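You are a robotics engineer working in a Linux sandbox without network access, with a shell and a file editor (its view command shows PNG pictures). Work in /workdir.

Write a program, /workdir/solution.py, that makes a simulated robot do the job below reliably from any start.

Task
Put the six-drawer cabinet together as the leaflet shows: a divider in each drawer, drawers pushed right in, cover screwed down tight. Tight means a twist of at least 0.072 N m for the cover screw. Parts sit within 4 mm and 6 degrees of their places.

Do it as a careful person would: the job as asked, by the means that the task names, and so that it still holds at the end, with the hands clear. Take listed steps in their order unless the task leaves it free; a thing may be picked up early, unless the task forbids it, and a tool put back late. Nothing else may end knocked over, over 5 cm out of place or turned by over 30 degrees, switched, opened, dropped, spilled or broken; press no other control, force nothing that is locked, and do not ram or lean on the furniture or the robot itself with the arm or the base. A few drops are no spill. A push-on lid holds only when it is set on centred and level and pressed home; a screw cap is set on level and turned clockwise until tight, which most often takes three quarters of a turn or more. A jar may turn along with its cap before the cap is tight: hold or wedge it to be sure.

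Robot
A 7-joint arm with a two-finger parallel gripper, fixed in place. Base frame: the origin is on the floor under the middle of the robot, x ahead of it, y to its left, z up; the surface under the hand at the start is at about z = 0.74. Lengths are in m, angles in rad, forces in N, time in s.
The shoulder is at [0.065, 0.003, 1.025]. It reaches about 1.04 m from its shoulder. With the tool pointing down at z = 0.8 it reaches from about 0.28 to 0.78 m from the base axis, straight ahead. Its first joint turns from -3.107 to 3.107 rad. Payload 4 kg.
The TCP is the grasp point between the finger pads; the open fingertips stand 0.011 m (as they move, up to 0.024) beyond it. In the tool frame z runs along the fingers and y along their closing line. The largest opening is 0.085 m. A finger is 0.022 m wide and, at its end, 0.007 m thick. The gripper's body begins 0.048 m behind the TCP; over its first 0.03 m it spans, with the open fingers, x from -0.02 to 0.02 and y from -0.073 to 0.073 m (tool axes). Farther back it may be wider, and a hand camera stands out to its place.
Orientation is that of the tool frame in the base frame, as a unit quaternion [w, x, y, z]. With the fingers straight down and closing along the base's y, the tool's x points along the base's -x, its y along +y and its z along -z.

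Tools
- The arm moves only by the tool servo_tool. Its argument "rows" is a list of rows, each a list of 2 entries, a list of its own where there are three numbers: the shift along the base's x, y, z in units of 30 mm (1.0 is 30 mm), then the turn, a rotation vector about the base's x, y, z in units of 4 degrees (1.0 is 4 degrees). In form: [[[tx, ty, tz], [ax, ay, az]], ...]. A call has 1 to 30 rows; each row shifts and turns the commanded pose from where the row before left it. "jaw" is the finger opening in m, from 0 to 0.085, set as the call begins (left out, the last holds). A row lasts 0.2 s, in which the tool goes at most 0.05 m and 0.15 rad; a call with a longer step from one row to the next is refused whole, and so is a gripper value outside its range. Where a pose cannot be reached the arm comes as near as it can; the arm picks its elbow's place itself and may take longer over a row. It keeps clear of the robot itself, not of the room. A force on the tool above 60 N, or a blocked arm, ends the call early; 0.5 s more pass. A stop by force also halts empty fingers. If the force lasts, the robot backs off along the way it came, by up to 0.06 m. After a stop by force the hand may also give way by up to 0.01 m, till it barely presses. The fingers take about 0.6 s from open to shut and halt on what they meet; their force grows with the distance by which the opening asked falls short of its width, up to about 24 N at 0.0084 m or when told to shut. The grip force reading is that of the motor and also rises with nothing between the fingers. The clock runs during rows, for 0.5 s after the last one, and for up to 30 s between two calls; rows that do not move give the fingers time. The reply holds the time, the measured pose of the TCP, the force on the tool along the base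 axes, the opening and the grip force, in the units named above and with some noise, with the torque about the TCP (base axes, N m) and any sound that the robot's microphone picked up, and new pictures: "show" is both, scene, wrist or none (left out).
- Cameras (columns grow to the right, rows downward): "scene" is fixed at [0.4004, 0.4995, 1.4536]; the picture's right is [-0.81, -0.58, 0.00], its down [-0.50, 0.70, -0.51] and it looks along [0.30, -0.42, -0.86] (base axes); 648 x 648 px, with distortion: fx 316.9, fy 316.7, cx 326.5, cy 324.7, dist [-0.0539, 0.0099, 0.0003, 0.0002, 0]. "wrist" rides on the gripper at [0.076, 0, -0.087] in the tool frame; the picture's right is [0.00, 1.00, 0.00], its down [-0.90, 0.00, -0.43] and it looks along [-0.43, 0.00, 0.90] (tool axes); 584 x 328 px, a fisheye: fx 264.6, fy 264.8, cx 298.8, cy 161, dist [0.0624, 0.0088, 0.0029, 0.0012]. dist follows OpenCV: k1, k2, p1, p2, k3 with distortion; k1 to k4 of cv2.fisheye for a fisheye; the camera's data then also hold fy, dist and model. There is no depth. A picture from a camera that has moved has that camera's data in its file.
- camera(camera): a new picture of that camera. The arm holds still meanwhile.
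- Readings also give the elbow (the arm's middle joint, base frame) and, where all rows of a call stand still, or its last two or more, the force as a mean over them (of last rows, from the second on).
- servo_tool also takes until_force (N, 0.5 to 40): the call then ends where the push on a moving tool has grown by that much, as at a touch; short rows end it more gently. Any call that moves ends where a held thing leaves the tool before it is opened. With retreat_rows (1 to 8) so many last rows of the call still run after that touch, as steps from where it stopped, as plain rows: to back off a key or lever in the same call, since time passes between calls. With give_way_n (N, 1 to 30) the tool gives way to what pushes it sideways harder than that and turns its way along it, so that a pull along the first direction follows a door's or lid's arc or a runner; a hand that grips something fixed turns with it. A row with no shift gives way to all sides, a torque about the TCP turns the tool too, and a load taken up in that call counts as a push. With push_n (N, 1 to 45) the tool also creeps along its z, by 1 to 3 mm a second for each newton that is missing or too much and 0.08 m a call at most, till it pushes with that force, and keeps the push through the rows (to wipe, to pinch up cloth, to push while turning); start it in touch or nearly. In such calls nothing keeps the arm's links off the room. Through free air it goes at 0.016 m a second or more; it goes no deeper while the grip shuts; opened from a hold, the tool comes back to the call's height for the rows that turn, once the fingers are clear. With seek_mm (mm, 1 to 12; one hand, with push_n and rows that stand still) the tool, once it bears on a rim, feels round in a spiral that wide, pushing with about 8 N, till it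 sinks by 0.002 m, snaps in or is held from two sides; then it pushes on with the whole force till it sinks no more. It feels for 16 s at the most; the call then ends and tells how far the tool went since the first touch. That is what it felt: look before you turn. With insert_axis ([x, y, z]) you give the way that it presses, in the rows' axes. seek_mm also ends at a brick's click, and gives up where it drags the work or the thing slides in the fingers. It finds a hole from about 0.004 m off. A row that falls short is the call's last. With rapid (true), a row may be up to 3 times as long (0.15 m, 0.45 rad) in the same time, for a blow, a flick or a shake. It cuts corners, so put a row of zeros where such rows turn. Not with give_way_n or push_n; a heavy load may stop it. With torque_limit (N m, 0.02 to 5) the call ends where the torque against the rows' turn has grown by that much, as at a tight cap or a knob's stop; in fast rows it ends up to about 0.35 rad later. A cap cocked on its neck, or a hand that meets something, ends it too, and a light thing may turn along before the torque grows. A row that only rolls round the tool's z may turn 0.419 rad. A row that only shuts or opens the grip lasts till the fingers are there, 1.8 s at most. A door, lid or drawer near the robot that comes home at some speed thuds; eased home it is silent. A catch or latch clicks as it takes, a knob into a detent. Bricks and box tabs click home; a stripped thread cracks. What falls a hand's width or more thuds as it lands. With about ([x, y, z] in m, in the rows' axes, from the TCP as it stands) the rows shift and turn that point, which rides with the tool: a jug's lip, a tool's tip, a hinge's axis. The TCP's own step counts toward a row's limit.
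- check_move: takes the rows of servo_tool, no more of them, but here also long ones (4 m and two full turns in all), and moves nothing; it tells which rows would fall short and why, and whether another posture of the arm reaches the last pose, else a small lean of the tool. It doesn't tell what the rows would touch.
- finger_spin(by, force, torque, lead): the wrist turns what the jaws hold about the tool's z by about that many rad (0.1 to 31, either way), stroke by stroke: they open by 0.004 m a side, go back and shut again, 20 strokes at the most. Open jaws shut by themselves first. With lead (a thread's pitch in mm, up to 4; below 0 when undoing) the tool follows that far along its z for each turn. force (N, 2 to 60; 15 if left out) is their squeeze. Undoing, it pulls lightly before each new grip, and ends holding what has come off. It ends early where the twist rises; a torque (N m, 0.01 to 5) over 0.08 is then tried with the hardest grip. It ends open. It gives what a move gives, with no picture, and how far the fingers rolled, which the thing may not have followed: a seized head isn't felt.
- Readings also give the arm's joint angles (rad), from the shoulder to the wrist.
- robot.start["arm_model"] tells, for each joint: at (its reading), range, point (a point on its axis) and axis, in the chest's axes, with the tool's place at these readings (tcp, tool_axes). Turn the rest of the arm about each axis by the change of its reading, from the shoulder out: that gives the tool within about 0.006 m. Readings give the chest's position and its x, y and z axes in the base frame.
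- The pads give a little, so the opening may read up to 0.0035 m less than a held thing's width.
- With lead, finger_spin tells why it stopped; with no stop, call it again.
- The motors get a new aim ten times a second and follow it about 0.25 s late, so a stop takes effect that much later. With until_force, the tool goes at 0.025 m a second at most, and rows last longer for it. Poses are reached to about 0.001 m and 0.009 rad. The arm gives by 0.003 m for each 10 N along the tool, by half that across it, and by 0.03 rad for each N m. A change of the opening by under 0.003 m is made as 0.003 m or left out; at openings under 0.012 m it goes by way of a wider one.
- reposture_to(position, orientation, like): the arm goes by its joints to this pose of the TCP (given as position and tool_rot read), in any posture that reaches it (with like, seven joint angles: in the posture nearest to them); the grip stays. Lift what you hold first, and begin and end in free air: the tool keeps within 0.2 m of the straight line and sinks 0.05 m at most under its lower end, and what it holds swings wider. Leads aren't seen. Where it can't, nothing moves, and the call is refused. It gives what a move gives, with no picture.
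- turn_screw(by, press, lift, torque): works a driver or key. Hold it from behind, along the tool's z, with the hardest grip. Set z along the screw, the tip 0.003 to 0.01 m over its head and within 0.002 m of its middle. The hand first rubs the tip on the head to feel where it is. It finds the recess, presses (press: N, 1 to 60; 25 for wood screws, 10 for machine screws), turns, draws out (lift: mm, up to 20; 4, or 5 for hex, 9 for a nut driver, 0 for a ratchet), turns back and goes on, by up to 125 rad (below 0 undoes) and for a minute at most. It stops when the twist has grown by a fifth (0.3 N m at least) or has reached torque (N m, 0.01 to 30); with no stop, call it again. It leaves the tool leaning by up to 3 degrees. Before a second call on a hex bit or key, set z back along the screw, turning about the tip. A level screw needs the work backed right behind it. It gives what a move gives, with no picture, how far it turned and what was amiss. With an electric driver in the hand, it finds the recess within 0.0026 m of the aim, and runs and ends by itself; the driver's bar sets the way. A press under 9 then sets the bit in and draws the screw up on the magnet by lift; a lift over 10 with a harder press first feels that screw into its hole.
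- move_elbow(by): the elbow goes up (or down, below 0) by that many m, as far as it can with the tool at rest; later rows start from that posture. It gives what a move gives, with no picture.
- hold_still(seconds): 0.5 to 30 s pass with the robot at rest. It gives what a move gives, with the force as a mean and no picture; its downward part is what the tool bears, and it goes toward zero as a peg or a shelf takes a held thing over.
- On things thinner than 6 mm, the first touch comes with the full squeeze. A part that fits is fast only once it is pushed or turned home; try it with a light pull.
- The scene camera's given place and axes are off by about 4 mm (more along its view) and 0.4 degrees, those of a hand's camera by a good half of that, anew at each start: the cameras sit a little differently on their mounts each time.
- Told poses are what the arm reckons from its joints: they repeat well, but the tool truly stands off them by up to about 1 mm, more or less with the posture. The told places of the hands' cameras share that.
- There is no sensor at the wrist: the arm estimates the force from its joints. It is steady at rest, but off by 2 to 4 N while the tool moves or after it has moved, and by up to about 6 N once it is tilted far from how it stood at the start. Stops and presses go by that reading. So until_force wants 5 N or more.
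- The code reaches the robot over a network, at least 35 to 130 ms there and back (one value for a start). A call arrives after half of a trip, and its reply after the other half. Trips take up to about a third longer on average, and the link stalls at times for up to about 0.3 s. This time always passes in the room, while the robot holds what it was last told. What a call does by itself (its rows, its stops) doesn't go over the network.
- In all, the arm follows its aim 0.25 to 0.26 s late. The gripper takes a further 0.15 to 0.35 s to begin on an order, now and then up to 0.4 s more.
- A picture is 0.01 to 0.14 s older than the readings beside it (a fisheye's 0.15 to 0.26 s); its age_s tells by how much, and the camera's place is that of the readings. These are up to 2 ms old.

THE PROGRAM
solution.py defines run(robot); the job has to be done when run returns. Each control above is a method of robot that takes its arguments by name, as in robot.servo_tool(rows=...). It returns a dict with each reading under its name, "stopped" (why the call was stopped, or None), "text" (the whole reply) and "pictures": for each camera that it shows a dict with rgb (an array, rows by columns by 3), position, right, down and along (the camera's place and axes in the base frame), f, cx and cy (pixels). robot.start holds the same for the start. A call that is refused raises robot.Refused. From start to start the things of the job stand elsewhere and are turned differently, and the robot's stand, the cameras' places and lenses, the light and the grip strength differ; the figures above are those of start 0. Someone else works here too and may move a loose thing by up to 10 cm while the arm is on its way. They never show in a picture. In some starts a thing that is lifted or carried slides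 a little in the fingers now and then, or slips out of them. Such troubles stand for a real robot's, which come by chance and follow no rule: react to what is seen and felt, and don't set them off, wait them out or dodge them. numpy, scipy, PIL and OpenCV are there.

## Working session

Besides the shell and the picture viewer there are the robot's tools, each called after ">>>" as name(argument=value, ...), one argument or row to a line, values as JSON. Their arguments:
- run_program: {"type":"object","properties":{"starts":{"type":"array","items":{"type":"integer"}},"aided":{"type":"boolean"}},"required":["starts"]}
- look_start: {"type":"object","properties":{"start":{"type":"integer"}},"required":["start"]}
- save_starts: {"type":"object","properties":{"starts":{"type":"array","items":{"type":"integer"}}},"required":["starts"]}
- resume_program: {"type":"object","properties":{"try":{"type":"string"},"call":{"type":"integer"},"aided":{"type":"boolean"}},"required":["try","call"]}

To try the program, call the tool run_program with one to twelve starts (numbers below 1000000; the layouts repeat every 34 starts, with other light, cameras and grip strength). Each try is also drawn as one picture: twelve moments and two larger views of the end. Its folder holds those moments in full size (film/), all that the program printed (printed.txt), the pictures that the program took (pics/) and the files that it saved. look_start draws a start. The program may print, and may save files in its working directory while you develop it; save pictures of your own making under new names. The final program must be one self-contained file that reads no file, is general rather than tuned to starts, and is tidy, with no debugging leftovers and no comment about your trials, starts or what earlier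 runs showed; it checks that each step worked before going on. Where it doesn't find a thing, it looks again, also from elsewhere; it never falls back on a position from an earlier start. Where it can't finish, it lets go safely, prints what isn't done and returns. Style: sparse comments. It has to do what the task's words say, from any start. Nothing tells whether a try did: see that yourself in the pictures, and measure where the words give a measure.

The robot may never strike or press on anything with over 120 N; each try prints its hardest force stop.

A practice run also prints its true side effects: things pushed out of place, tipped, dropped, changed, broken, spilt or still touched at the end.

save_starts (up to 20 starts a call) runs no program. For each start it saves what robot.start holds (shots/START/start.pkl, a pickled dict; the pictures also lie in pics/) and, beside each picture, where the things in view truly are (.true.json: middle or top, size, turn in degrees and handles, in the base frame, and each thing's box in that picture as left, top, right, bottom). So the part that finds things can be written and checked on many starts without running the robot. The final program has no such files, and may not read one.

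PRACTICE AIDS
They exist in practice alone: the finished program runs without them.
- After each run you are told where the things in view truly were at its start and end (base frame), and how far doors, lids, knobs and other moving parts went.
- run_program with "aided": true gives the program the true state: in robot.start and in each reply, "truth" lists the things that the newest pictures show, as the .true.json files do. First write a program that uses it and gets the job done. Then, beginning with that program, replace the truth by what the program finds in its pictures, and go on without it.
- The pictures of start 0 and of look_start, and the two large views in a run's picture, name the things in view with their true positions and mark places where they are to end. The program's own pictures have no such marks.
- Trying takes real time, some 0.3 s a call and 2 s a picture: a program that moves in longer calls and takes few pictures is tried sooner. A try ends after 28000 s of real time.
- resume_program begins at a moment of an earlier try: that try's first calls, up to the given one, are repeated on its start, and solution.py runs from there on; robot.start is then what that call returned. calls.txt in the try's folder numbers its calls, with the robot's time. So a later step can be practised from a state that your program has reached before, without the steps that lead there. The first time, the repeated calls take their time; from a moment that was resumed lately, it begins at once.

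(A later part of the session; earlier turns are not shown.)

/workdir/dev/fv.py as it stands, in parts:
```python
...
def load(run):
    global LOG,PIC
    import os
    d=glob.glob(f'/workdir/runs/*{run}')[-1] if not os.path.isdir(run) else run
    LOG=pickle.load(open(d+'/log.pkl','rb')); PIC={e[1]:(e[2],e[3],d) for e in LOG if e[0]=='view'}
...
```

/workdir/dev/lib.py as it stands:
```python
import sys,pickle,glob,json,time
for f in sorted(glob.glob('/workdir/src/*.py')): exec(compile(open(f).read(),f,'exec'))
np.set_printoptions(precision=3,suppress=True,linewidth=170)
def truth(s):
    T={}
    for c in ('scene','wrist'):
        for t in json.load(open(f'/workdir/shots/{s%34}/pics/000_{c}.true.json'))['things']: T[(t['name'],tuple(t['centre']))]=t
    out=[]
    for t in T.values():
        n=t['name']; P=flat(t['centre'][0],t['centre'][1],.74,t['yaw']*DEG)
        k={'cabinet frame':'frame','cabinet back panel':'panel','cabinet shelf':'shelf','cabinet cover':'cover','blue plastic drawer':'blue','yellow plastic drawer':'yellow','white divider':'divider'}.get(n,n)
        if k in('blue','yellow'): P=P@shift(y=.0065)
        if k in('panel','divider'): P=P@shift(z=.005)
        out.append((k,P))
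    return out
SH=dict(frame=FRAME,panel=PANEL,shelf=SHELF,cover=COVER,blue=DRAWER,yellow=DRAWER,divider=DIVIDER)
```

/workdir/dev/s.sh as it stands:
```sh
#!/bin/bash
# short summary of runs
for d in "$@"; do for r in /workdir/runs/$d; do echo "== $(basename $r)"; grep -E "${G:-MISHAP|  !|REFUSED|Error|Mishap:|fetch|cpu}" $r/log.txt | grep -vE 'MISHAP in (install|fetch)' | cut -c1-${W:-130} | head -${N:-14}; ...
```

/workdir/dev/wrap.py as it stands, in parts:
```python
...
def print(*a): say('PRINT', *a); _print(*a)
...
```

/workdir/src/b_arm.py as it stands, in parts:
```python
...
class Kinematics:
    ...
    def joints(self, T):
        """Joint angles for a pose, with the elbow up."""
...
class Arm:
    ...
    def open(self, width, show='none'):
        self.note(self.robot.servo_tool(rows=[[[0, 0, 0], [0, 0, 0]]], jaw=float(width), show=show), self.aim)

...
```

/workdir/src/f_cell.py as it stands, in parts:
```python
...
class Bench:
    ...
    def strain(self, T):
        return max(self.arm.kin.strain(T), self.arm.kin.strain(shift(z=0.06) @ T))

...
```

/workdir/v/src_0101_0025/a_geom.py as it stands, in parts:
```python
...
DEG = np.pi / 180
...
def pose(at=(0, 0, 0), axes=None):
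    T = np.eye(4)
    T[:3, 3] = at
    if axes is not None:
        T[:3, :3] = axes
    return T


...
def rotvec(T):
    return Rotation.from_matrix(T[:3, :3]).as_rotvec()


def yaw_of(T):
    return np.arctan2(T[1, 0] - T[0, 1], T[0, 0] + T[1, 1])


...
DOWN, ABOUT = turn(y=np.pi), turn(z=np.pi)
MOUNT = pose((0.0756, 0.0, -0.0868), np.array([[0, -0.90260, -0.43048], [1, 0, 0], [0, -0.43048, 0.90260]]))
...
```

View /workdir/v/a.png

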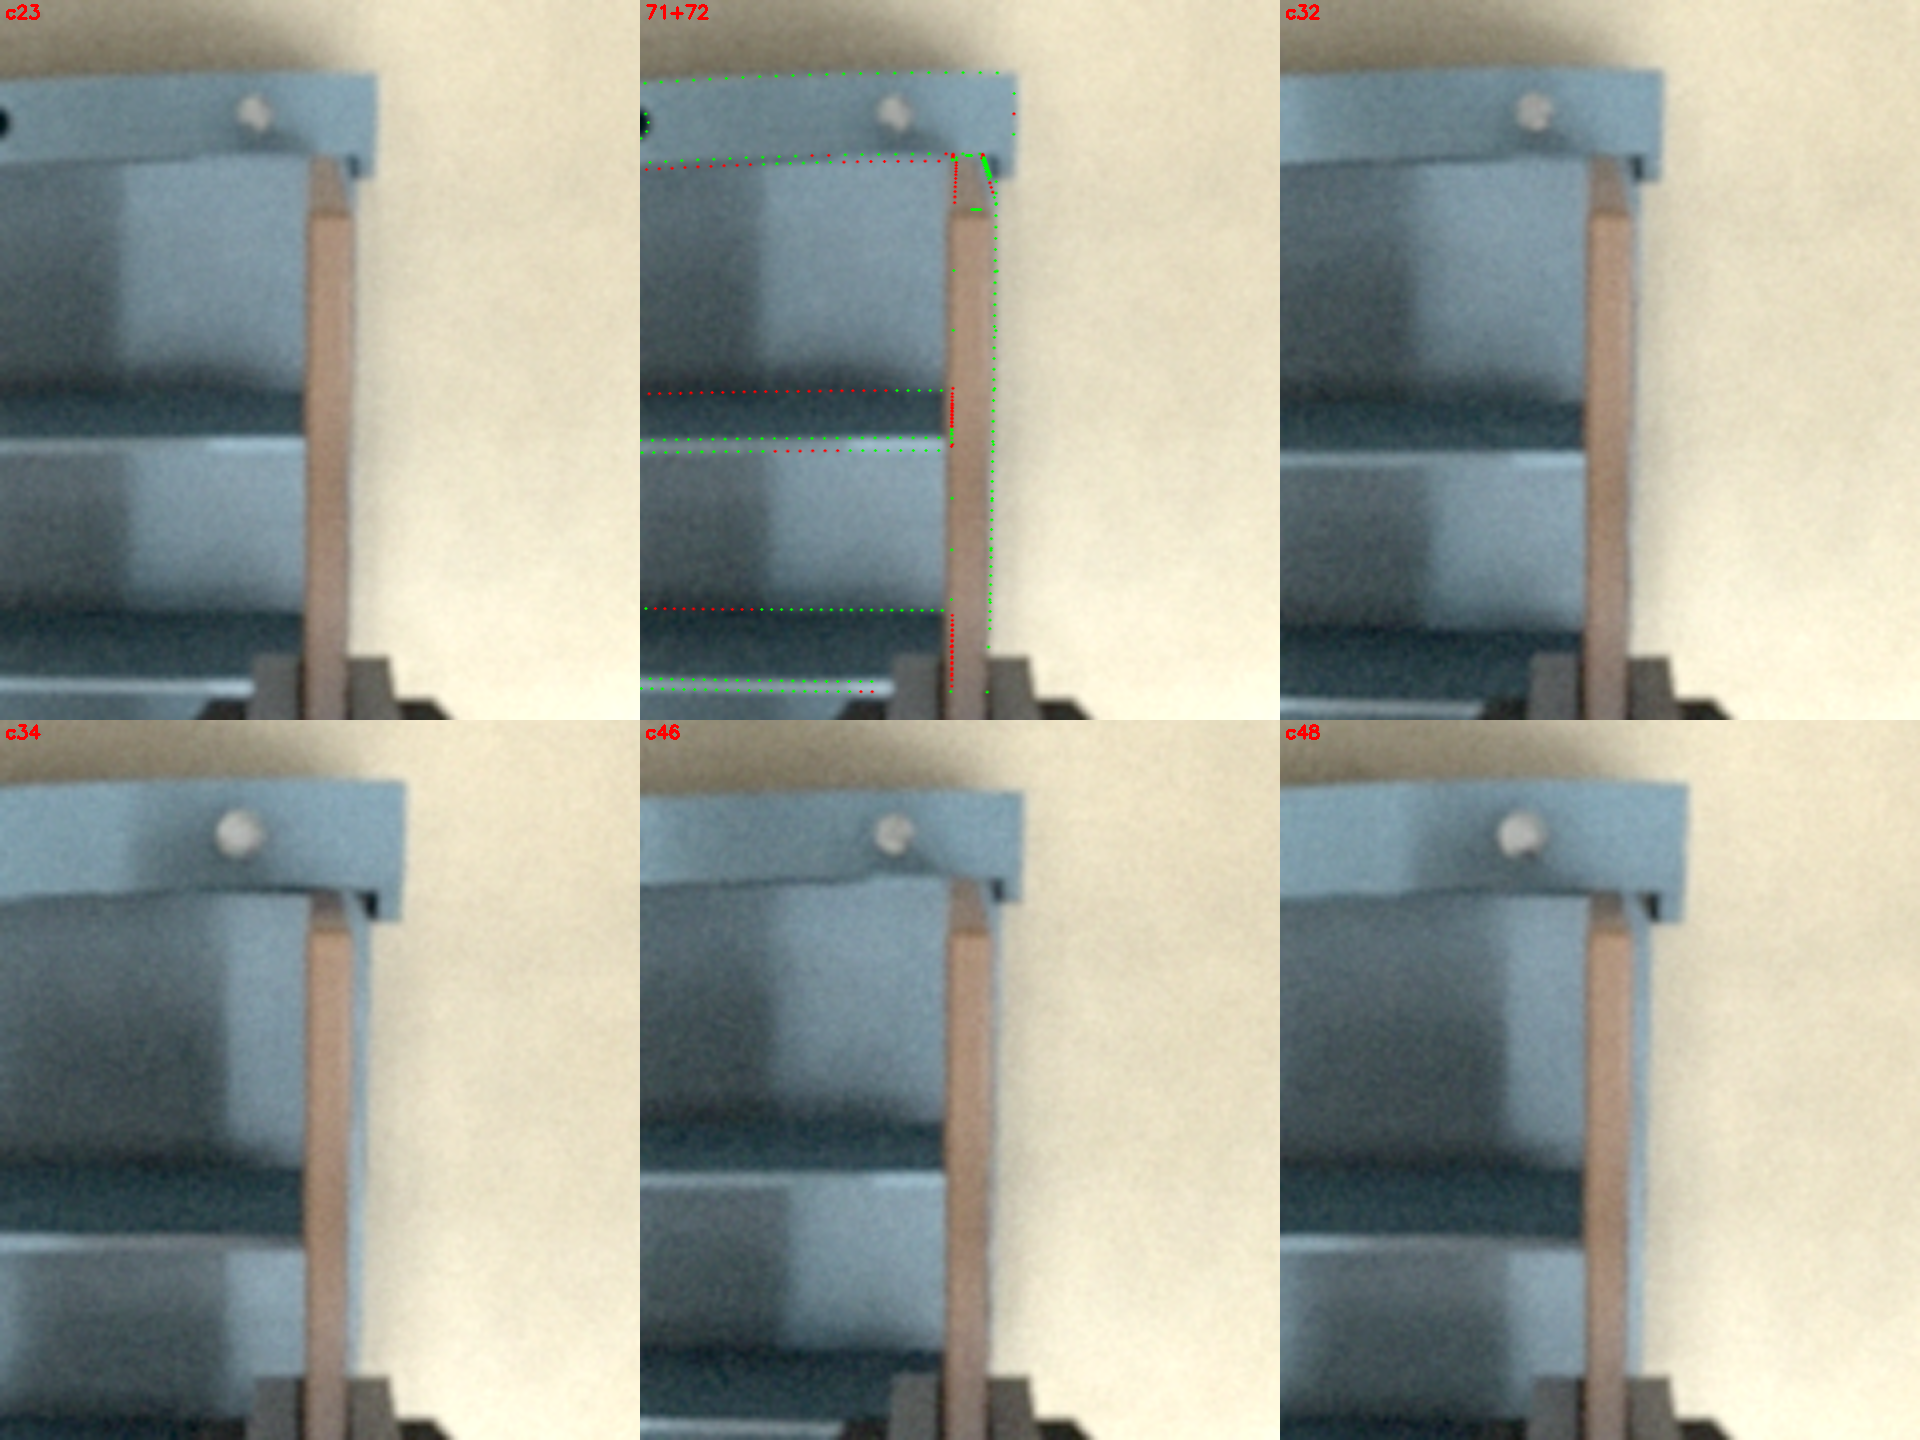

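```bash
cd /workdir && python - <<'E'
exec(open('/workdir/dev/fv.py').read())
for run in ('025_start0','025_start3','027_start6','027_start7','027_start8','027_start9'):
    load(run); D=[]
    calls={e[1]:e[4] for e in LOG if e[0]=='call'}
    for c in sorted(PIC):
        p=PIC[c][0]; r=calls.get(c)
        if r is None or 'tool_rot' not in r: continue
        w,x,y,z=r['tool_rot']; T=pose(r['position'],Rotation.from_quat([x,y,z,w]).as_matrix())
        ax=Rotation.from_matrix(np.stack([p['right'],p['down'],p['along']],1)).as_matrix()
        V=pose(p['position'],ax)@inv(MOUNT); E=inv(T)@V
        D.append(np.r_[E[:3,3]*1e3,rotvec(E)/DEG])
    D=np.array(D); print(run,D.mean(0).round(2),D.std(0).round(2))
E
```

```text
025_start0 [ 0.29  0.12  0.14  0.03  0.   -0.02] [0.27 0.39 0.17 0.06 0.05 0.05]
025_start3 [ 0.34 -0.19  0.12 -0.    0.    0.06] [0.42 0.31 0.2  0.05 0.05 0.05]
027_start6 [ 0.37 -0.39  0.15  0.06  0.02  0.06] [0.39 0.48 0.23 0.08 0.1  0.05]
027_start7 [ 0.39  0.11  0.18 -0.02  0.   -0.03] [0.25 0.39 0.16 0.05 0.05 0.05]
027_start8 [ 0.35 -0.05  0.27 -0.03  0.05 -0.02] [0.32 0.66 0.25 0.1  0.09 0.05]
027_start9 [ 0.16  0.44  0.09 -0.03  0.01 -0.04] [0.48 0.4  0.2  0.06 0.06 0.04]
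```

```bash
cd /workdir && python - <<'E'
exec(open('/workdir/dev/fv.py').read())
for run in ('025_start0','027_start6','027_start8','027_start9'):
    load(run); D=[]
    calls={e[1]:e[4] for e in LOG if e[0]=='call'}
    for c in sorted(PIC):
        p=PIC[c][0]; r=calls.get(c)
        if r is None or 'tool_rot' not in r: continue
        w,x,y,z=r['tool_rot']; T=pose(r['position'],Rotation.from_quat([x,y,z,w]).as_matrix())
        ax=Rotation.from_matrix(np.stack([p['right'],p['down'],p['along']],1)).as_matrix()
        V=pose(p['position'],ax)@inv(MOUNT); E=inv(T)@V
        D.append(np.r_[c,(V-T)[:3,3]*1e3,E[:3,3]*1e3,rotvec(E)/DEG,T[:3,3],yaw_of(T@DOWN)/DEG,r['width']*1e3])
    D=np.array(D); print(run,D.mean(0).round(2)[1:10],D.std(0).round(2)[1:10])
    if run=='027_start8': print(D[:36].round(2))
print(p)
E
```

```text
025_start0 [ 0.54  0.05 -0.04  0.29  0.12  0.14  0.03  0.   -0.02] [0.17 0.17 0.16 0.27 0.39 0.17 0.06 0.05 0.05]
027_start6 [ 0.49  0.63 -0.08  0.37 -0.39  0.15  0.06  0.02  0.06] [0.17 0.18 0.19 0.39 0.48 0.23 0.08 0.1  0.05]
027_start8 [ 0.82  0.05 -0.16  0.35 -0.05  0.27 -0.03  0.05 -0.02] [0.16 0.18 0.2  0.32 0.66 0.25 0.1  0.09 0.05]
[[   2.      0.89   -0.12   -0.13    0.62   -0.42    0.5     0.08    0.21   -0.09    0.48   -0.3     1.03  144.82   85.3 ]
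 [   3.      0.98   -0.04   -0.19    0.69   -0.13    0.72   -0.      0.11   -0.06    0.62   -0.1     1.02  170.25   85.3 ]
 [   4.      1.14    0.13   -0.08    0.88    0.17    0.72   -0.17    0.1    -0.1     0.61    0.15    1.03 -164.81   85.3 ]
 [   5.      0.87    0.15   -0.24    0.48    0.42    0.66   -0.06    0.08   -0.09    0.53    0.36    1.03 -141.94   85.3 ]
 [   6.      0.88    0.07   -0.09    0.4     0.72    0.31   -0.11   -0.05    0.01    0.32    0.44    1.03 -120.     85.3 ]
 [   7.      0.76    0.15   -0.24    0.37    0.63    0.35   -0.09   -0.01   -0.08    0.2     0.3     1.04 -114.84   85.3 ]
 [   8.      0.96   -0.29   -0.28    0.47    0.79    0.49   -0.09    0.09   -0.06    0.42    0.25    1.03 -145.01   85.3 ]
 [   9.      0.66    0.08   -0.28    0.55    0.15    0.44   -0.19    0.11   -0.05    0.35    0.11    1.04 -160.01   85.3 ]
 [  10.      1.09   -0.18   -0.16    0.95    0.18    0.55   -0.15    0.07   -0.1     0.5    -0.      1.03 -179.88   85.3 ]
 [  11.      0.93    0.36   -0.13    0.62   -0.72    0.32    0.04    0.03   -0.03    0.36   -0.14    1.04  154.9    85.3 ]
 [  12.      0.75   -0.07   -0.01   -0.1    -0.74   -0.01    0.03    0.1     0.04    0.56    0.01    0.94   76.96   85.3 ]
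 [  13.      0.44    0.01   -0.27    0.22   -0.25    0.4    -0.      0.03   -0.02    0.58    0.06    0.94  146.92   85.3 ]
 [  14.      0.7    -0.01    0.01    0.43    0.51    0.19   -0.15    0.03   -0.11    0.58    0.07    0.94 -133.12   85.3 ]
 [  15.      0.94   -0.11   -0.07   -0.53    0.79   -0.02    0.02   -0.13   -0.02    0.55    0.1     0.94  -63.07   85.3 ]
 [  17.      0.67    0.18   -0.24   -0.06   -0.7     0.25    0.08    0.1     0.01    0.59   -0.2     0.87  100.3    19.2 ]
 [  20.      0.92   -0.07   -0.37    0.24   -0.89    0.37    0.06    0.13    0.11    0.62   -0.19    0.82  100.87    4.  ]
 [  22.      0.97   -0.09   -0.2     0.3    -0.92    0.2     0.14    0.17    0.04    0.53    0.03    0.93  103.24    4.  ]
 [  23.      0.86   -0.05   -0.27    0.25   -0.83    0.27    0.12    0.14    0.06    0.53    0.03    0.9   103.24    4.  ]
 [  32.      0.85    0.03   -0.2     0.17   -0.83    0.2     0.06    0.12   -0.02    0.53    0.03    0.89  103.49    4.  ]
 [  34.      0.85   -0.17   -0.13    0.36   -0.79    0.14    0.05    0.15   -0.01    0.53    0.03    0.86  103.49    4.  ]
 [  36.      0.97   -0.18   -0.35    0.4    -0.9     0.35    0.06    0.16   -0.02    0.53    0.03    0.93  103.49    4.  ]
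 [  37.      0.63   -0.19   -0.15    0.34   -0.56    0.16    0.05    0.16   -0.04    0.53    0.03    0.9   103.49    4.  ]
 [  46.      0.85   -0.16   -0.41    0.35   -0.78    0.42    0.04    0.05   -0.01    0.53    0.03    0.89  103.49    4.  ]
 [  48.      0.81    0.14   -0.02    0.05   -0.82    0.02    0.08    0.05   -0.01    0.53    0.03    0.86  103.49    4.  ]
 [  50.      0.81   -0.13   -0.12    0.31   -0.75    0.12    0.05    0.07   -0.02    0.53    0.03    0.93  103.49    4.  ]
 [  51.      0.85   -0.03   -0.61    0.23   -0.82    0.62    0.02    0.06   -0.03    0.53    0.03    0.9   103.49    4.  ]
 [  63.      0.73    0.01   -0.38    0.17   -0.71    0.37    0.05    0.09   -0.04    0.53    0.03    0.89  103.97    4.  ]
 [  65.      0.86   -0.     -0.39    0.21   -0.84    0.39    0.11    0.14    0.      0.53    0.03    0.86  103.97    4.  ]
 [  67.      0.74   -0.06   -0.01    0.24   -0.71    0.01   -0.03    0.14    0.02    0.53    0.03    0.93  103.49    4.  ]
 [  68.      0.78   -0.36   -0.52    0.54   -0.67    0.52   -0.      0.14    0.02    0.53    0.03    0.9   103.49    4.  ]
 [  72.      0.88    0.07   -0.24    0.14   -0.87    0.24    0.09    0.19    0.01    0.53    0.03    0.9   103.56    4.  ]
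 [  74.      0.55   -0.07   -0.22    0.2    -0.52    0.22    0.11    0.17   -0.01    0.53    0.03    0.89  103.65    4.  ]
 [  76.      0.8    -0.15   -0.44    0.34   -0.74    0.44    0.01    0.12    0.02    0.53    0.03    0.93  104.22    4.  ]
 [  77.      0.8     0.06   -0.17    0.1    -0.8     0.16    0.09    0.14    0.06    0.62   -0.19    0.87  101.61    4.  ]
 [  78.      0.77   -0.13   -0.15    0.28   -0.73    0.15    0.07    0.03   -0.02    0.62   -0.19    0.85  102.02    4.  ]
 [  87.      1.13   -0.16   -0.29    0.38   -1.07    0.28    0.03    0.08   -0.01    0.62   -0.19    0.87  101.28   16.1 ]]
027_start9 [ 0.27 -0.71 -0.08  0.16  0.44  0.09 -0.03  0.01 -0.04] [0.17 0.18 0.16 0.48 0.4  0.2  0.06 0.06 0.04]
{'position': array([0.679, 0.249, 0.838]), 'right': array([ 0.862, -0.507,  0.004]), 'down': array([-0.253, -0.423,  0.87 ]), 'along': array([-0.44 , -0.751, -0.492]), 'f': 264.6, 'cx': 298.8, 'cy': 161.0, 'fy': 264.8, 'dist': array([0.062, 0.009, 0.003, 0.001]), 'model': 'fisheye', 'age_s': 0.194, 'call': 696}
```

```bash
cd /workdir && sed -n 76,125p runs/027_start7/log.txt | cut -c1-120; python dev/fv.py 027_start7 1.1 2 full 52 90 219 c88 c122 c210
```

```text
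  74   173    settle 0.37 -> 0.37 in 0
  75   175   touch row 5: z155.9
  76   176    fit 227 PANEL (0.0 0.2 -0.0 | -0.1 0.0 -0.2) 0.65/53
  76   176    end -0.8
  77   177   touch row 3: z153.9
  78   178    fit 233 PANEL (0.0 0.1 -0.0 | -0.1 0.0 -0.0) 0.60/53
  80   180    fit 239 PANEL (0.0 -0.2 -0.0 | -0.0 0.0 0.1) 0.56/59
  80   180    end -3.6
  80   180   MISHAP in insert the back panel has slid in the fingers
  80   180 recover 
  80   180 put_back
  81   186    fit 243 STAND (0.4 0.1 0.0 | -0.0 0.0 0.5) 0.77/158
  82   187    fit 247 STAND (-0.1 0.5 0.0 | -0.0 0.0 -0.1) 0.78/149
  84   188    settle 0.48 -> 0.18 in 1
  85   190   touch row 8: z89.3
  85   190 release stand
  87   193 take back panel w4 c0.00 None
  88   195    fit 263 whole4 (1.1 -5.0 -0.1 | 0.0 0.0 0.4) 0.25/280
  88   195   MISHAP in take the stand is not where it was
  88   195 recover 
 100   221 found frame 0.65(557,-119,9) cover 0.60(429,-309,92) blue  0.57(476,172,-87) blue  0.63(628,256,-99) blue  0.
 110   246 found frame 0.64(557,-119,9) cover 0.66(430,-309,92) blue  0.58(477,171,-87) blue  0.57(628,256,-99) blue  0.
 110   246 fetch back panel 
 110   246   MISHAP in fetch the back panel cannot be taken
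 110   246 recover 
 121   276 found frame 0.63(557,-119,9) cover 0.63(429,-308,92) blue  0.56(476,172,-87) blue  0.57(628,256,-98) blue  0.
 121   276 take back panel w4 c0.00 None
 122   284    fit 368 whole4 (0.2 -2.2 -0.1 | 0.0 0.0 0.6) 0.24/277
 122   284   MISHAP in take the stand is not where it was
 122   284 recover 
 134   310 found frame 0.69(557,-119,9) cover 0.63(430,-309,92) blue  0.58(476,172,-87) blue  0.64(628,256,-99) blue  0.
 144   335 found frame 0.64(557,-119,9) cover 0.67(430,-309,92) blue  0.56(476,171,-87) blue  0.56(628,255,-99) blue  0.
 144   335 fetch back panel 
 144   335   MISHAP in fetch the back panel cannot be taken
 144   335 recover 
 155   364 found frame 0.65(557,-119,9) cover 0.66(430,-308,92) blue  0.58(477,171,-87) blue  0.60(628,256,-99) blue  0.
 155   364 take back panel w4 c0.00 None
 156   373    fit 473 whole4 (-0.2 -1.7 -0.1 | 0.0 -0.0 0.4) 0.23/276
 156   373   MISHAP in take the stand is not where it was
 156   373 recover 
 168   399 found frame 0.68(557,-119,9) cover 0.61(429,-309,92) blue  0.59(477,172,-87) blue  0.62(628,255,-99) blue  0.
 178   425 found frame 0.63(557,-119,9) cover 0.65(430,-309,92) blue  0.54(477,172,-87) blue  0.57(628,255,-99) blue  0.
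 178   425 fetch back panel 
 178   425   MISHAP in fetch the back panel cannot be taken
 178   425 recover 
 189   453 found frame 0.66(557,-119,9) cover 0.65(429,-309,92) blue  0.57(477,172,-87) blue  0.60(628,256,-99) blue  0.
 199   478 found frame 0.68(557,-119,9) cover 0.61(430,-309,92) blue  0.59(477,172,-87) blue  0.64(628,256,-99) blue  0.
 199   478 fetch back panel 
 199   478   MISHAP in fetch the back panel cannot be taken
 199   478 recover 
```

View /workdir/v/a.png

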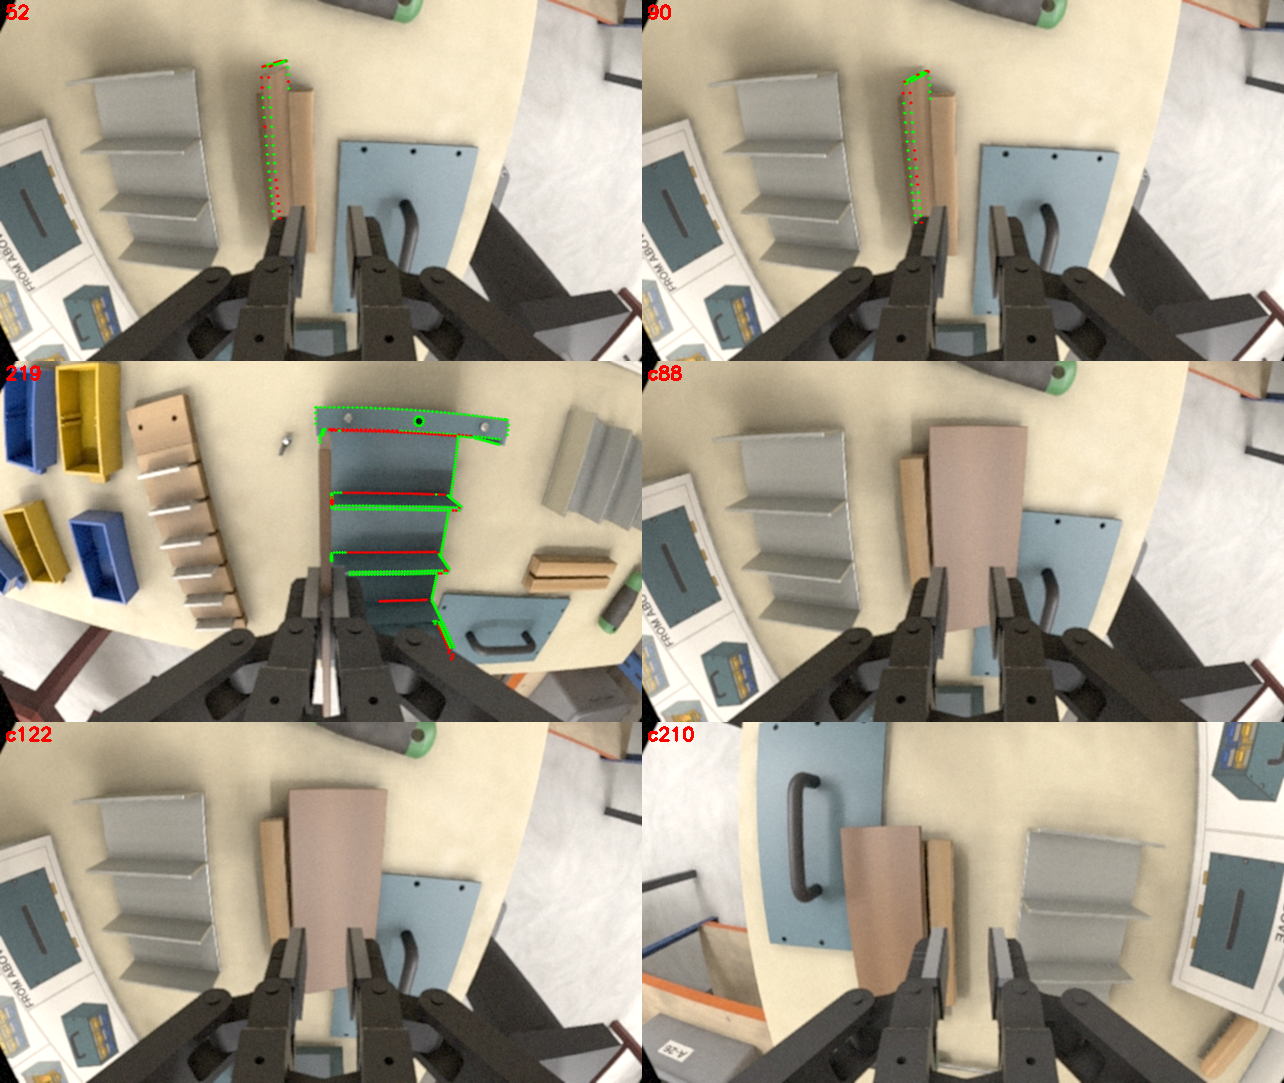

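```bash
cd /workdir && awk '$1>=86 && $1<=92' runs/027_start6/log.txt | cut -c1-120;  awk '$1>=604 && $1<=640' runs/027_start6/log.txt | cut -c1-100 | head -40; G='MISHAP|  !|REFUSED|fetch|cpu|LOCATE|transfer|RESULT|END|specks table|lying|head|PRINT' N=60 W=150 dev/s.sh 027_start9 | uniq -f2 -c | head -50
```

```text
  86   204 found frame 0.72(634,12,-10) cover 0.94(489,-244,89) blue  0.71(487,502,114) yello 0.75(509,386,-77) yello 0.
  86   204 fetch blue drawer 
  86   204 transfer blue drawer 0 w3 c0.11 (4, 270, 1) 
  86   204 take blue drawer w3 c0.11 (4, 270, 1)
  87   221    fit 284 DRAWER (-0.8 -0.9 -0.5 | 0.0 0.0 -0.0) 0.86/312
  87   221    facing DRAWER 0.31
  90   226 release 
  91   227   MISHAP in take the blue drawer is not taken
  91   227 recover 
 604  1512    lying [0.5205, 0.3492] -65 0.81
 604  1512    fit 1788 SCREW (-0.4 0.2 0.0 | -0.0 -0.0 1.2) 0.73/53
 606  1515    fit 1794 SCREW (0.1 -0.1 0.0 | 0.0 0.0 -0.3) 0.66/55
 607  1516    settle 0.25 -> 0.25 in 0
 609  1518    fit 1802 SCREW (1.0 -0.4 0.1 | 0.2 0.0 0.0) 0.77/47
 610  1519 feel_in cover 
 611  1526    fit 1808 SCREW (0.1 -0.2 0.0 | 0.2 -0.5 0.0) 0.67/47
 611  1526    fit 1809 whole90 (-0.4 -0.5 0.2 | 0.0 -0.0 -0.0) 0.94/169
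 611  1526    fit 1810 COVER (-0.0 0.0 0.0 | 0.0 -0.0 -0.3) 0.94/169
 613  1530   touch row 9: z128.5
 614  1531    fit 1818 whole90 (0.3 0.2 0.1 | -0.0 -0.0 -0.1) 0.92/150
 614  1531    fit 1819 COVER (0.0 -0.0 0.0 | 0.0 -0.0 -0.0) 0.92/150
 614  1531    fit 1820 SCREW (-0.2 0.3 -0.0 | -0.0 -1.4 0.0) 0.72/48
 616  1533    settle 0.37 -> 0.25 in 1
 617  1535   touch row 6: z129.0
 621  1538    settle 0.51 -> 0.16 in 3
 622  1540   touch row 6: z128.8
 628  1545    settle 0.49 -> 0.10 in 5
 629  1546   touch row 7: z128.8
 636  1552    settle 0.48 -> 0.25 in 6
 637  1554   touch row 7: z128.9
      1 == 027_start9
      1  127   244 fetch blue drawer 
      1  127   244 transfer blue drawer 0 w52 c0.12 (0, 240, 0) 
      1  278   587 fetch yellow drawer 
      1  278   587 transfer yellow drawer 0 w3 c0.20 (4, 300, 0) 
      1  439   920 head 8.0
      1  445   986   ! finger_spin z117  fingers rolled: 14.661|strokes: 6
      1  449  1003 head 5.8
      1  463  1082   ! finger_spin z116  fingers rolled: 11.519|strokes: 8
      1  467  1100 head 4.1
      1  471  1166   ! finger_spin z116 the twist at the wrist rose to the torque asked for fingers rolled: 9.983|strokes: 7
      1  474  1179 head 3.1
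      1  486  1202   ! finger_spin z116 the twist at the wrist rose to the torque asked for fingers rolled: 0.297|strokes: 2
      1  502  1248 specks table [(6.1, 0.804, 0.194), (4.9, 0.736, -0.358), (3.3, 0.7, 0.066), (2.8, 0.964, -0.318), (2.7, 0.628, -0.174), (2.6, 0.932, -0.382
      1  505  1268    lying [0.5475, 0.0955] 120 0.62
      1  509  1285    lying [0.6285, 0.058] 150 0.71
      1  512  1300    lying [0.8035, 0.1956] -90 0.82
      1  512  1300 fetch screw 
      1  540  1377 specks table [(7.3, 0.736, -0.362), (5.7, 0.804, 0.194), (3.6, 0.624, -0.166), (3.3, 0.956, -0.326), (3.2, 0.7, 0.066), (2.8, 0.64, -0.23)]
      1  543  1396    lying [0.7294, -0.359] -15 0.7
      1  546  1409   ! servo_tool z218  out of reach, approached as far as the arm can: row 18 (row 18: joint 6 at its end (1 is at the shoulder); short by 0.
      1  547  1411   MISHAP in find_screw the arm was stopped: it fell short
      1  574  1484 specks table [(7.0, 0.736, -0.362), (6.3, 0.804, 0.194), (4.1, 0.704, 0.074), (3.4, 0.7, 0.058), (2.8, 0.648, -0.286), (2.2, 0.644, -0.25)]
      1  576  1499   ! servo_tool z219  out of reach, approached as far as the arm can: row 18 (row 18: joint 6 at its end (1 is at the shoulder); short by 0.
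      1  577  1501   MISHAP in find_screw the arm was stopped: it fell short
      1  604  1576 specks table [(5.5, 0.804, 0.194), (5.2, 0.736, -0.362), (3.3, 0.7, 0.066), (3.2, 0.936, -0.378), (2.8, 0.624, -0.166), (2.7, 0.664, -0.006
      1  606  1592   ! servo_tool z221  out of reach, approached as far as the arm can: row 18 (row 18: joint 6 at its end (1 is at the shoulder); short by 0.
      1  607  1593   MISHAP in find_screw the arm was stopped: it fell short
      1  634  1666 specks table [(7.0, 0.736, -0.362), (5.5, 0.804, 0.194), (4.1, 0.624, -0.166), (3.6, 0.948, -0.354), (3.0, 0.68, 0.026), (2.8, 0.692, 0.05)
      1  636  1682   ! servo_tool z221  out of reach, approached as far as the arm can: row 18 (row 18: joint 6 at its end (1 is at the shoulder); short by 0.
      1  637  1684   MISHAP in find_screw the arm was stopped: it fell short
      1  664  1757 specks table [(6.8, 0.736, -0.362), (5.6, 0.804, 0.194), (4.3, 0.704, 0.074), (2.8, 0.696, 0.054), (2.5, 0.664, -0.01), (2.2, 0.7, 0.194)]
      1  666  1774    lying [0.803, 0.1956] -90 0.83
      1  666  1774 fetch screw 
      1  694  1855 specks table [(5.9, 0.804, 0.194), (5.5, 0.736, -0.362), (3.6, 0.7, 0.066), (3.4, 0.936, -0.382), (2.7, 0.628, -0.174), (2.6, 0.956, -0.322
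      1  696  1872    lying [0.803, 0.1956] -90 0.82
      1  696  1872 fetch screw 
      1  698  1876   ! servo_tool z213  out of reach, approached as far as the arm can: row 3 (row 3: joint 6 at its end (1 is at the shoulder); short by 0.00
      1  699  1878   MISHAP in recover the arm was stopped: it fell short
      1  701  1881   ! servo_tool z211  out of reach, approached as far as the arm can: row 3 (row 3: joint 6 at its end (1 is at the shoulder); short by 0.00
      1  702  1883   MISHAP in recover the arm was stopped: it fell short
      1  704  1885   ! servo_tool z193  out of reach, approached as far as the arm can: row 2 (row 2: joint 6 at its end (1 is at the shoulder); short by 0.02
      1  705  1886   MISHAP in recover the arm was stopped: it fell short
      1  706  1887   ! servo_tool z198  out of reach, approached as far as the arm can: row 2 (row 2: joint 6 at its end (1 is at the shoulder); short by 0.02
      1  707  1888   MISHAP in recover the arm was stopped: it fell short
      1  708  1889   ! servo_tool z200  out of reach, approached as far as the arm can: row 2 (row 2: joint 6 at its end (1 is at the shoulder); short by 0.02
      1  709  1890 PRINT Could not withdraw in good order: the arm was stopped: it fell short.
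      1  709  1890 PRINT Not done: screwing the cover down and the steps after it; the arm was stopped: it fell short.
      1  709  1890 cpu 145
```

```bash
cd /workdir && python - <<'E'
exec(open('/workdir/dev/fv.py').read())
load('027_start6')
for e in LOG:
    if e[0]=='call' and 88<=e[1]<=91: print(e[1],e[4]['position'],e[4]['tool_rot'],e[4]['force'],e[4]['width'],e[4]['grasp_force'])
load('027_start9')
S=pickle.load(open('shots/9/start.pkl','rb')); K=Kinematics(S); print(K.range)
for e in LOG:
    if e[0]=='call' and (543<=e[1]<=547 or 696<=e[1]<=709):
        r=e[4]; w,x,y,z=r['tool_rot']; T=pose(r['position'],Rotation.from_quat([x,y,z,w]).as_matrix())
        print(e[1],e[2][:5],len(e[3].get('rows',[])),r['position'],T[:3,2].round(2),np.round(r['joint angles'],2),K.joints(T).round(2),round(K.strain(T),2))
E
python dev/fv.py 027_start6 1.2 2 full 284 c89 c90 c91 2>&1 | tail -1
```

```text
88 [0.4963, 0.4792, 0.8084] [0.0, 0.978, 0.21, -0.001] [0.4, -1.5, 0.2] 0.018 0.0
89 [0.4962, 0.4788, 0.7787] [0.0, 0.978, 0.21, -0.001] [-0.3, 0.0, 1.5] 0.018 0.1
90 [0.4963, 0.4788, 0.7789] [0.0, 0.978, 0.21, -0.001] [-0.4, -0.1, 1.5] 0.006 39.7
91 [0.4963, 0.4788, 0.7789] [0.0, 0.978, 0.21, -0.001] [-0.2, 0.0, 1.4] 0.0147 0.1
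[[-3.054  3.054]
 [-2.199  2.199]
 [-3.054  3.054]
 [ 0.035  2.531]
 [-3.054  3.054]
 [-2.042  2.042]
 [-3.054  3.054]]
543 servo 5 [0.7318, -0.3493, 0.8106] [ 0.17 -0.55 -0.82] [-0.2   1.09  0.19  1.01  0.5   0.77  1.82] [-0.28  1.09  0.    1.    0.72  0.83  1.71] 0
544 servo 30 [0.6796, 0.1345, 0.9585] [-0.18  0.1  -0.98] [ 0.21  1.08  0.36  0.38 -0.44  1.87 -0.64] [ 0.15  1.08  0.    0.37 -0.14  1.85 -0.71] 0.85
545 servo 3 [0.6878, 0.1367, 0.9239] [-0.18  0.1  -0.98] [ 0.22  1.11  0.35  0.42 -0.44  1.8  -0.62] [ 0.15  1.11  0.    0.41 -0.13  1.78 -0.7 ] 0.77
546 servo 24 [0.6006, 0.1463, 0.9582] [-0.28 -0.48 -0.83] [ 0.54  1.12  0.53  0.46 -0.05  2.04  0.79] [0.44 1.11 0.   0.44 0.36 2.06 0.65] 1.06
547 servo 5 [0.6205, 0.1442, 0.959] [-0.27 -0.33 -0.91] [ 0.44  1.1   0.4   0.41 -0.09  2.01  0.37] [0.36 1.1  0.   0.39 0.24 2.02 0.27] 0.91
696 servo 24 [0.6218, 0.1537, 0.8104] [-0.29 -0.5  -0.82] [0.5  1.35 0.33 0.41 0.06 1.88 0.7 ] [0.44 1.35 0.   0.4  0.35 1.9  0.62] 0.79
697 servo 4 [0.6141, 0.1675, 0.8424] [-0.29 -0.5  -0.82] [0.51 1.31 0.33 0.38 0.06 1.95 0.7 ] [0.46 1.31 0.   0.38 0.35 1.96 0.62] 0.84
698 servo 22 [0.591, 0.1613, 0.9534] [-0.28 -0.49 -0.82] [ 0.57  1.13  0.54  0.46 -0.06  2.05  0.81] [0.47 1.12 0.   0.44 0.36 2.07 0.66] 1.11
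699 servo 6 [0.6148, 0.1669, 0.8425] [-0.29 -0.49 -0.82] [ 0.54  1.31  0.5   0.4  -0.09  1.94  0.74] [0.46 1.31 0.   0.38 0.35 1.96 0.62] 0.84
700 servo 4 [0.6034, 0.1807, 0.8762] [-0.28 -0.49 -0.82] [ 0.57  1.26  0.5   0.4  -0.08  1.99  0.74] [0.49 1.26 0.   0.39 0.34 2.   0.61] 0.83
701 servo 24 [0.5871, 0.1734, 0.951] [-0.27 -0.49 -0.83] [0.56 1.12 0.35 0.46 0.08 2.04 0.74] [0.49 1.12 0.   0.45 0.35 2.06 0.65] 1.08
702 servo 6 [0.6029, 0.1806, 0.8755] [-0.29 -0.5  -0.82] [0.54 1.26 0.34 0.39 0.06 1.99 0.69] [0.49 1.26 0.   0.39 0.34 2.01 0.61] 0.85
703 servo 4 [0.588, 0.191, 0.9084] [-0.29 -0.5  -0.82] [0.57 1.2  0.33 0.43 0.07 2.02 0.69] [0.51 1.2  0.   0.42 0.34 2.04 0.6 ] 0.99
704 servo 22 [0.5838, 0.1887, 0.933] [-0.28 -0.5  -0.82] [ 0.59  1.17  0.44  0.44 -0.    2.05  0.72] [0.51 1.16 0.   0.43 0.34 2.06 0.61] 1.09
705 servo 2 [0.5884, 0.1907, 0.9079] [-0.29 -0.5  -0.82] [ 0.58  1.21  0.43  0.43 -0.01  2.03  0.71] [0.51 1.2  0.   0.42 0.34 2.04 0.6 ] 0.99
706 servo 21 [0.5832, 0.1887, 0.9376] [-0.28 -0.49 -0.82] [ 0.6   1.16  0.49  0.44 -0.05  2.05  0.74] [0.51 1.15 0.   0.43 0.34 2.07 0.61] 1.09
707 servo 2 [0.5876, 0.191, 0.9074] [-0.29 -0.5  -0.82] [ 0.6   1.21  0.48  0.43 -0.05  2.02  0.72] [0.51 1.2  0.   0.42 0.34 2.04 0.6 ] 0.99
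708 servo 16 [0.5832, 0.1891, 0.9397] [-0.28 -0.5  -0.82] [ 0.6   1.16  0.48  0.44 -0.04  2.05  0.74] [0.51 1.15 0.   0.43 0.34 2.07 0.61] 1.11
709 servo 2 [0.5877, 0.1912, 0.9075] [-0.29 -0.5  -0.82] [ 0.6   1.21  0.47  0.44 -0.05  2.02  0.72] [0.51 1.2  0.   0.42 0.33 2.04 0.6 ] 0.98
KeyError: 89
```

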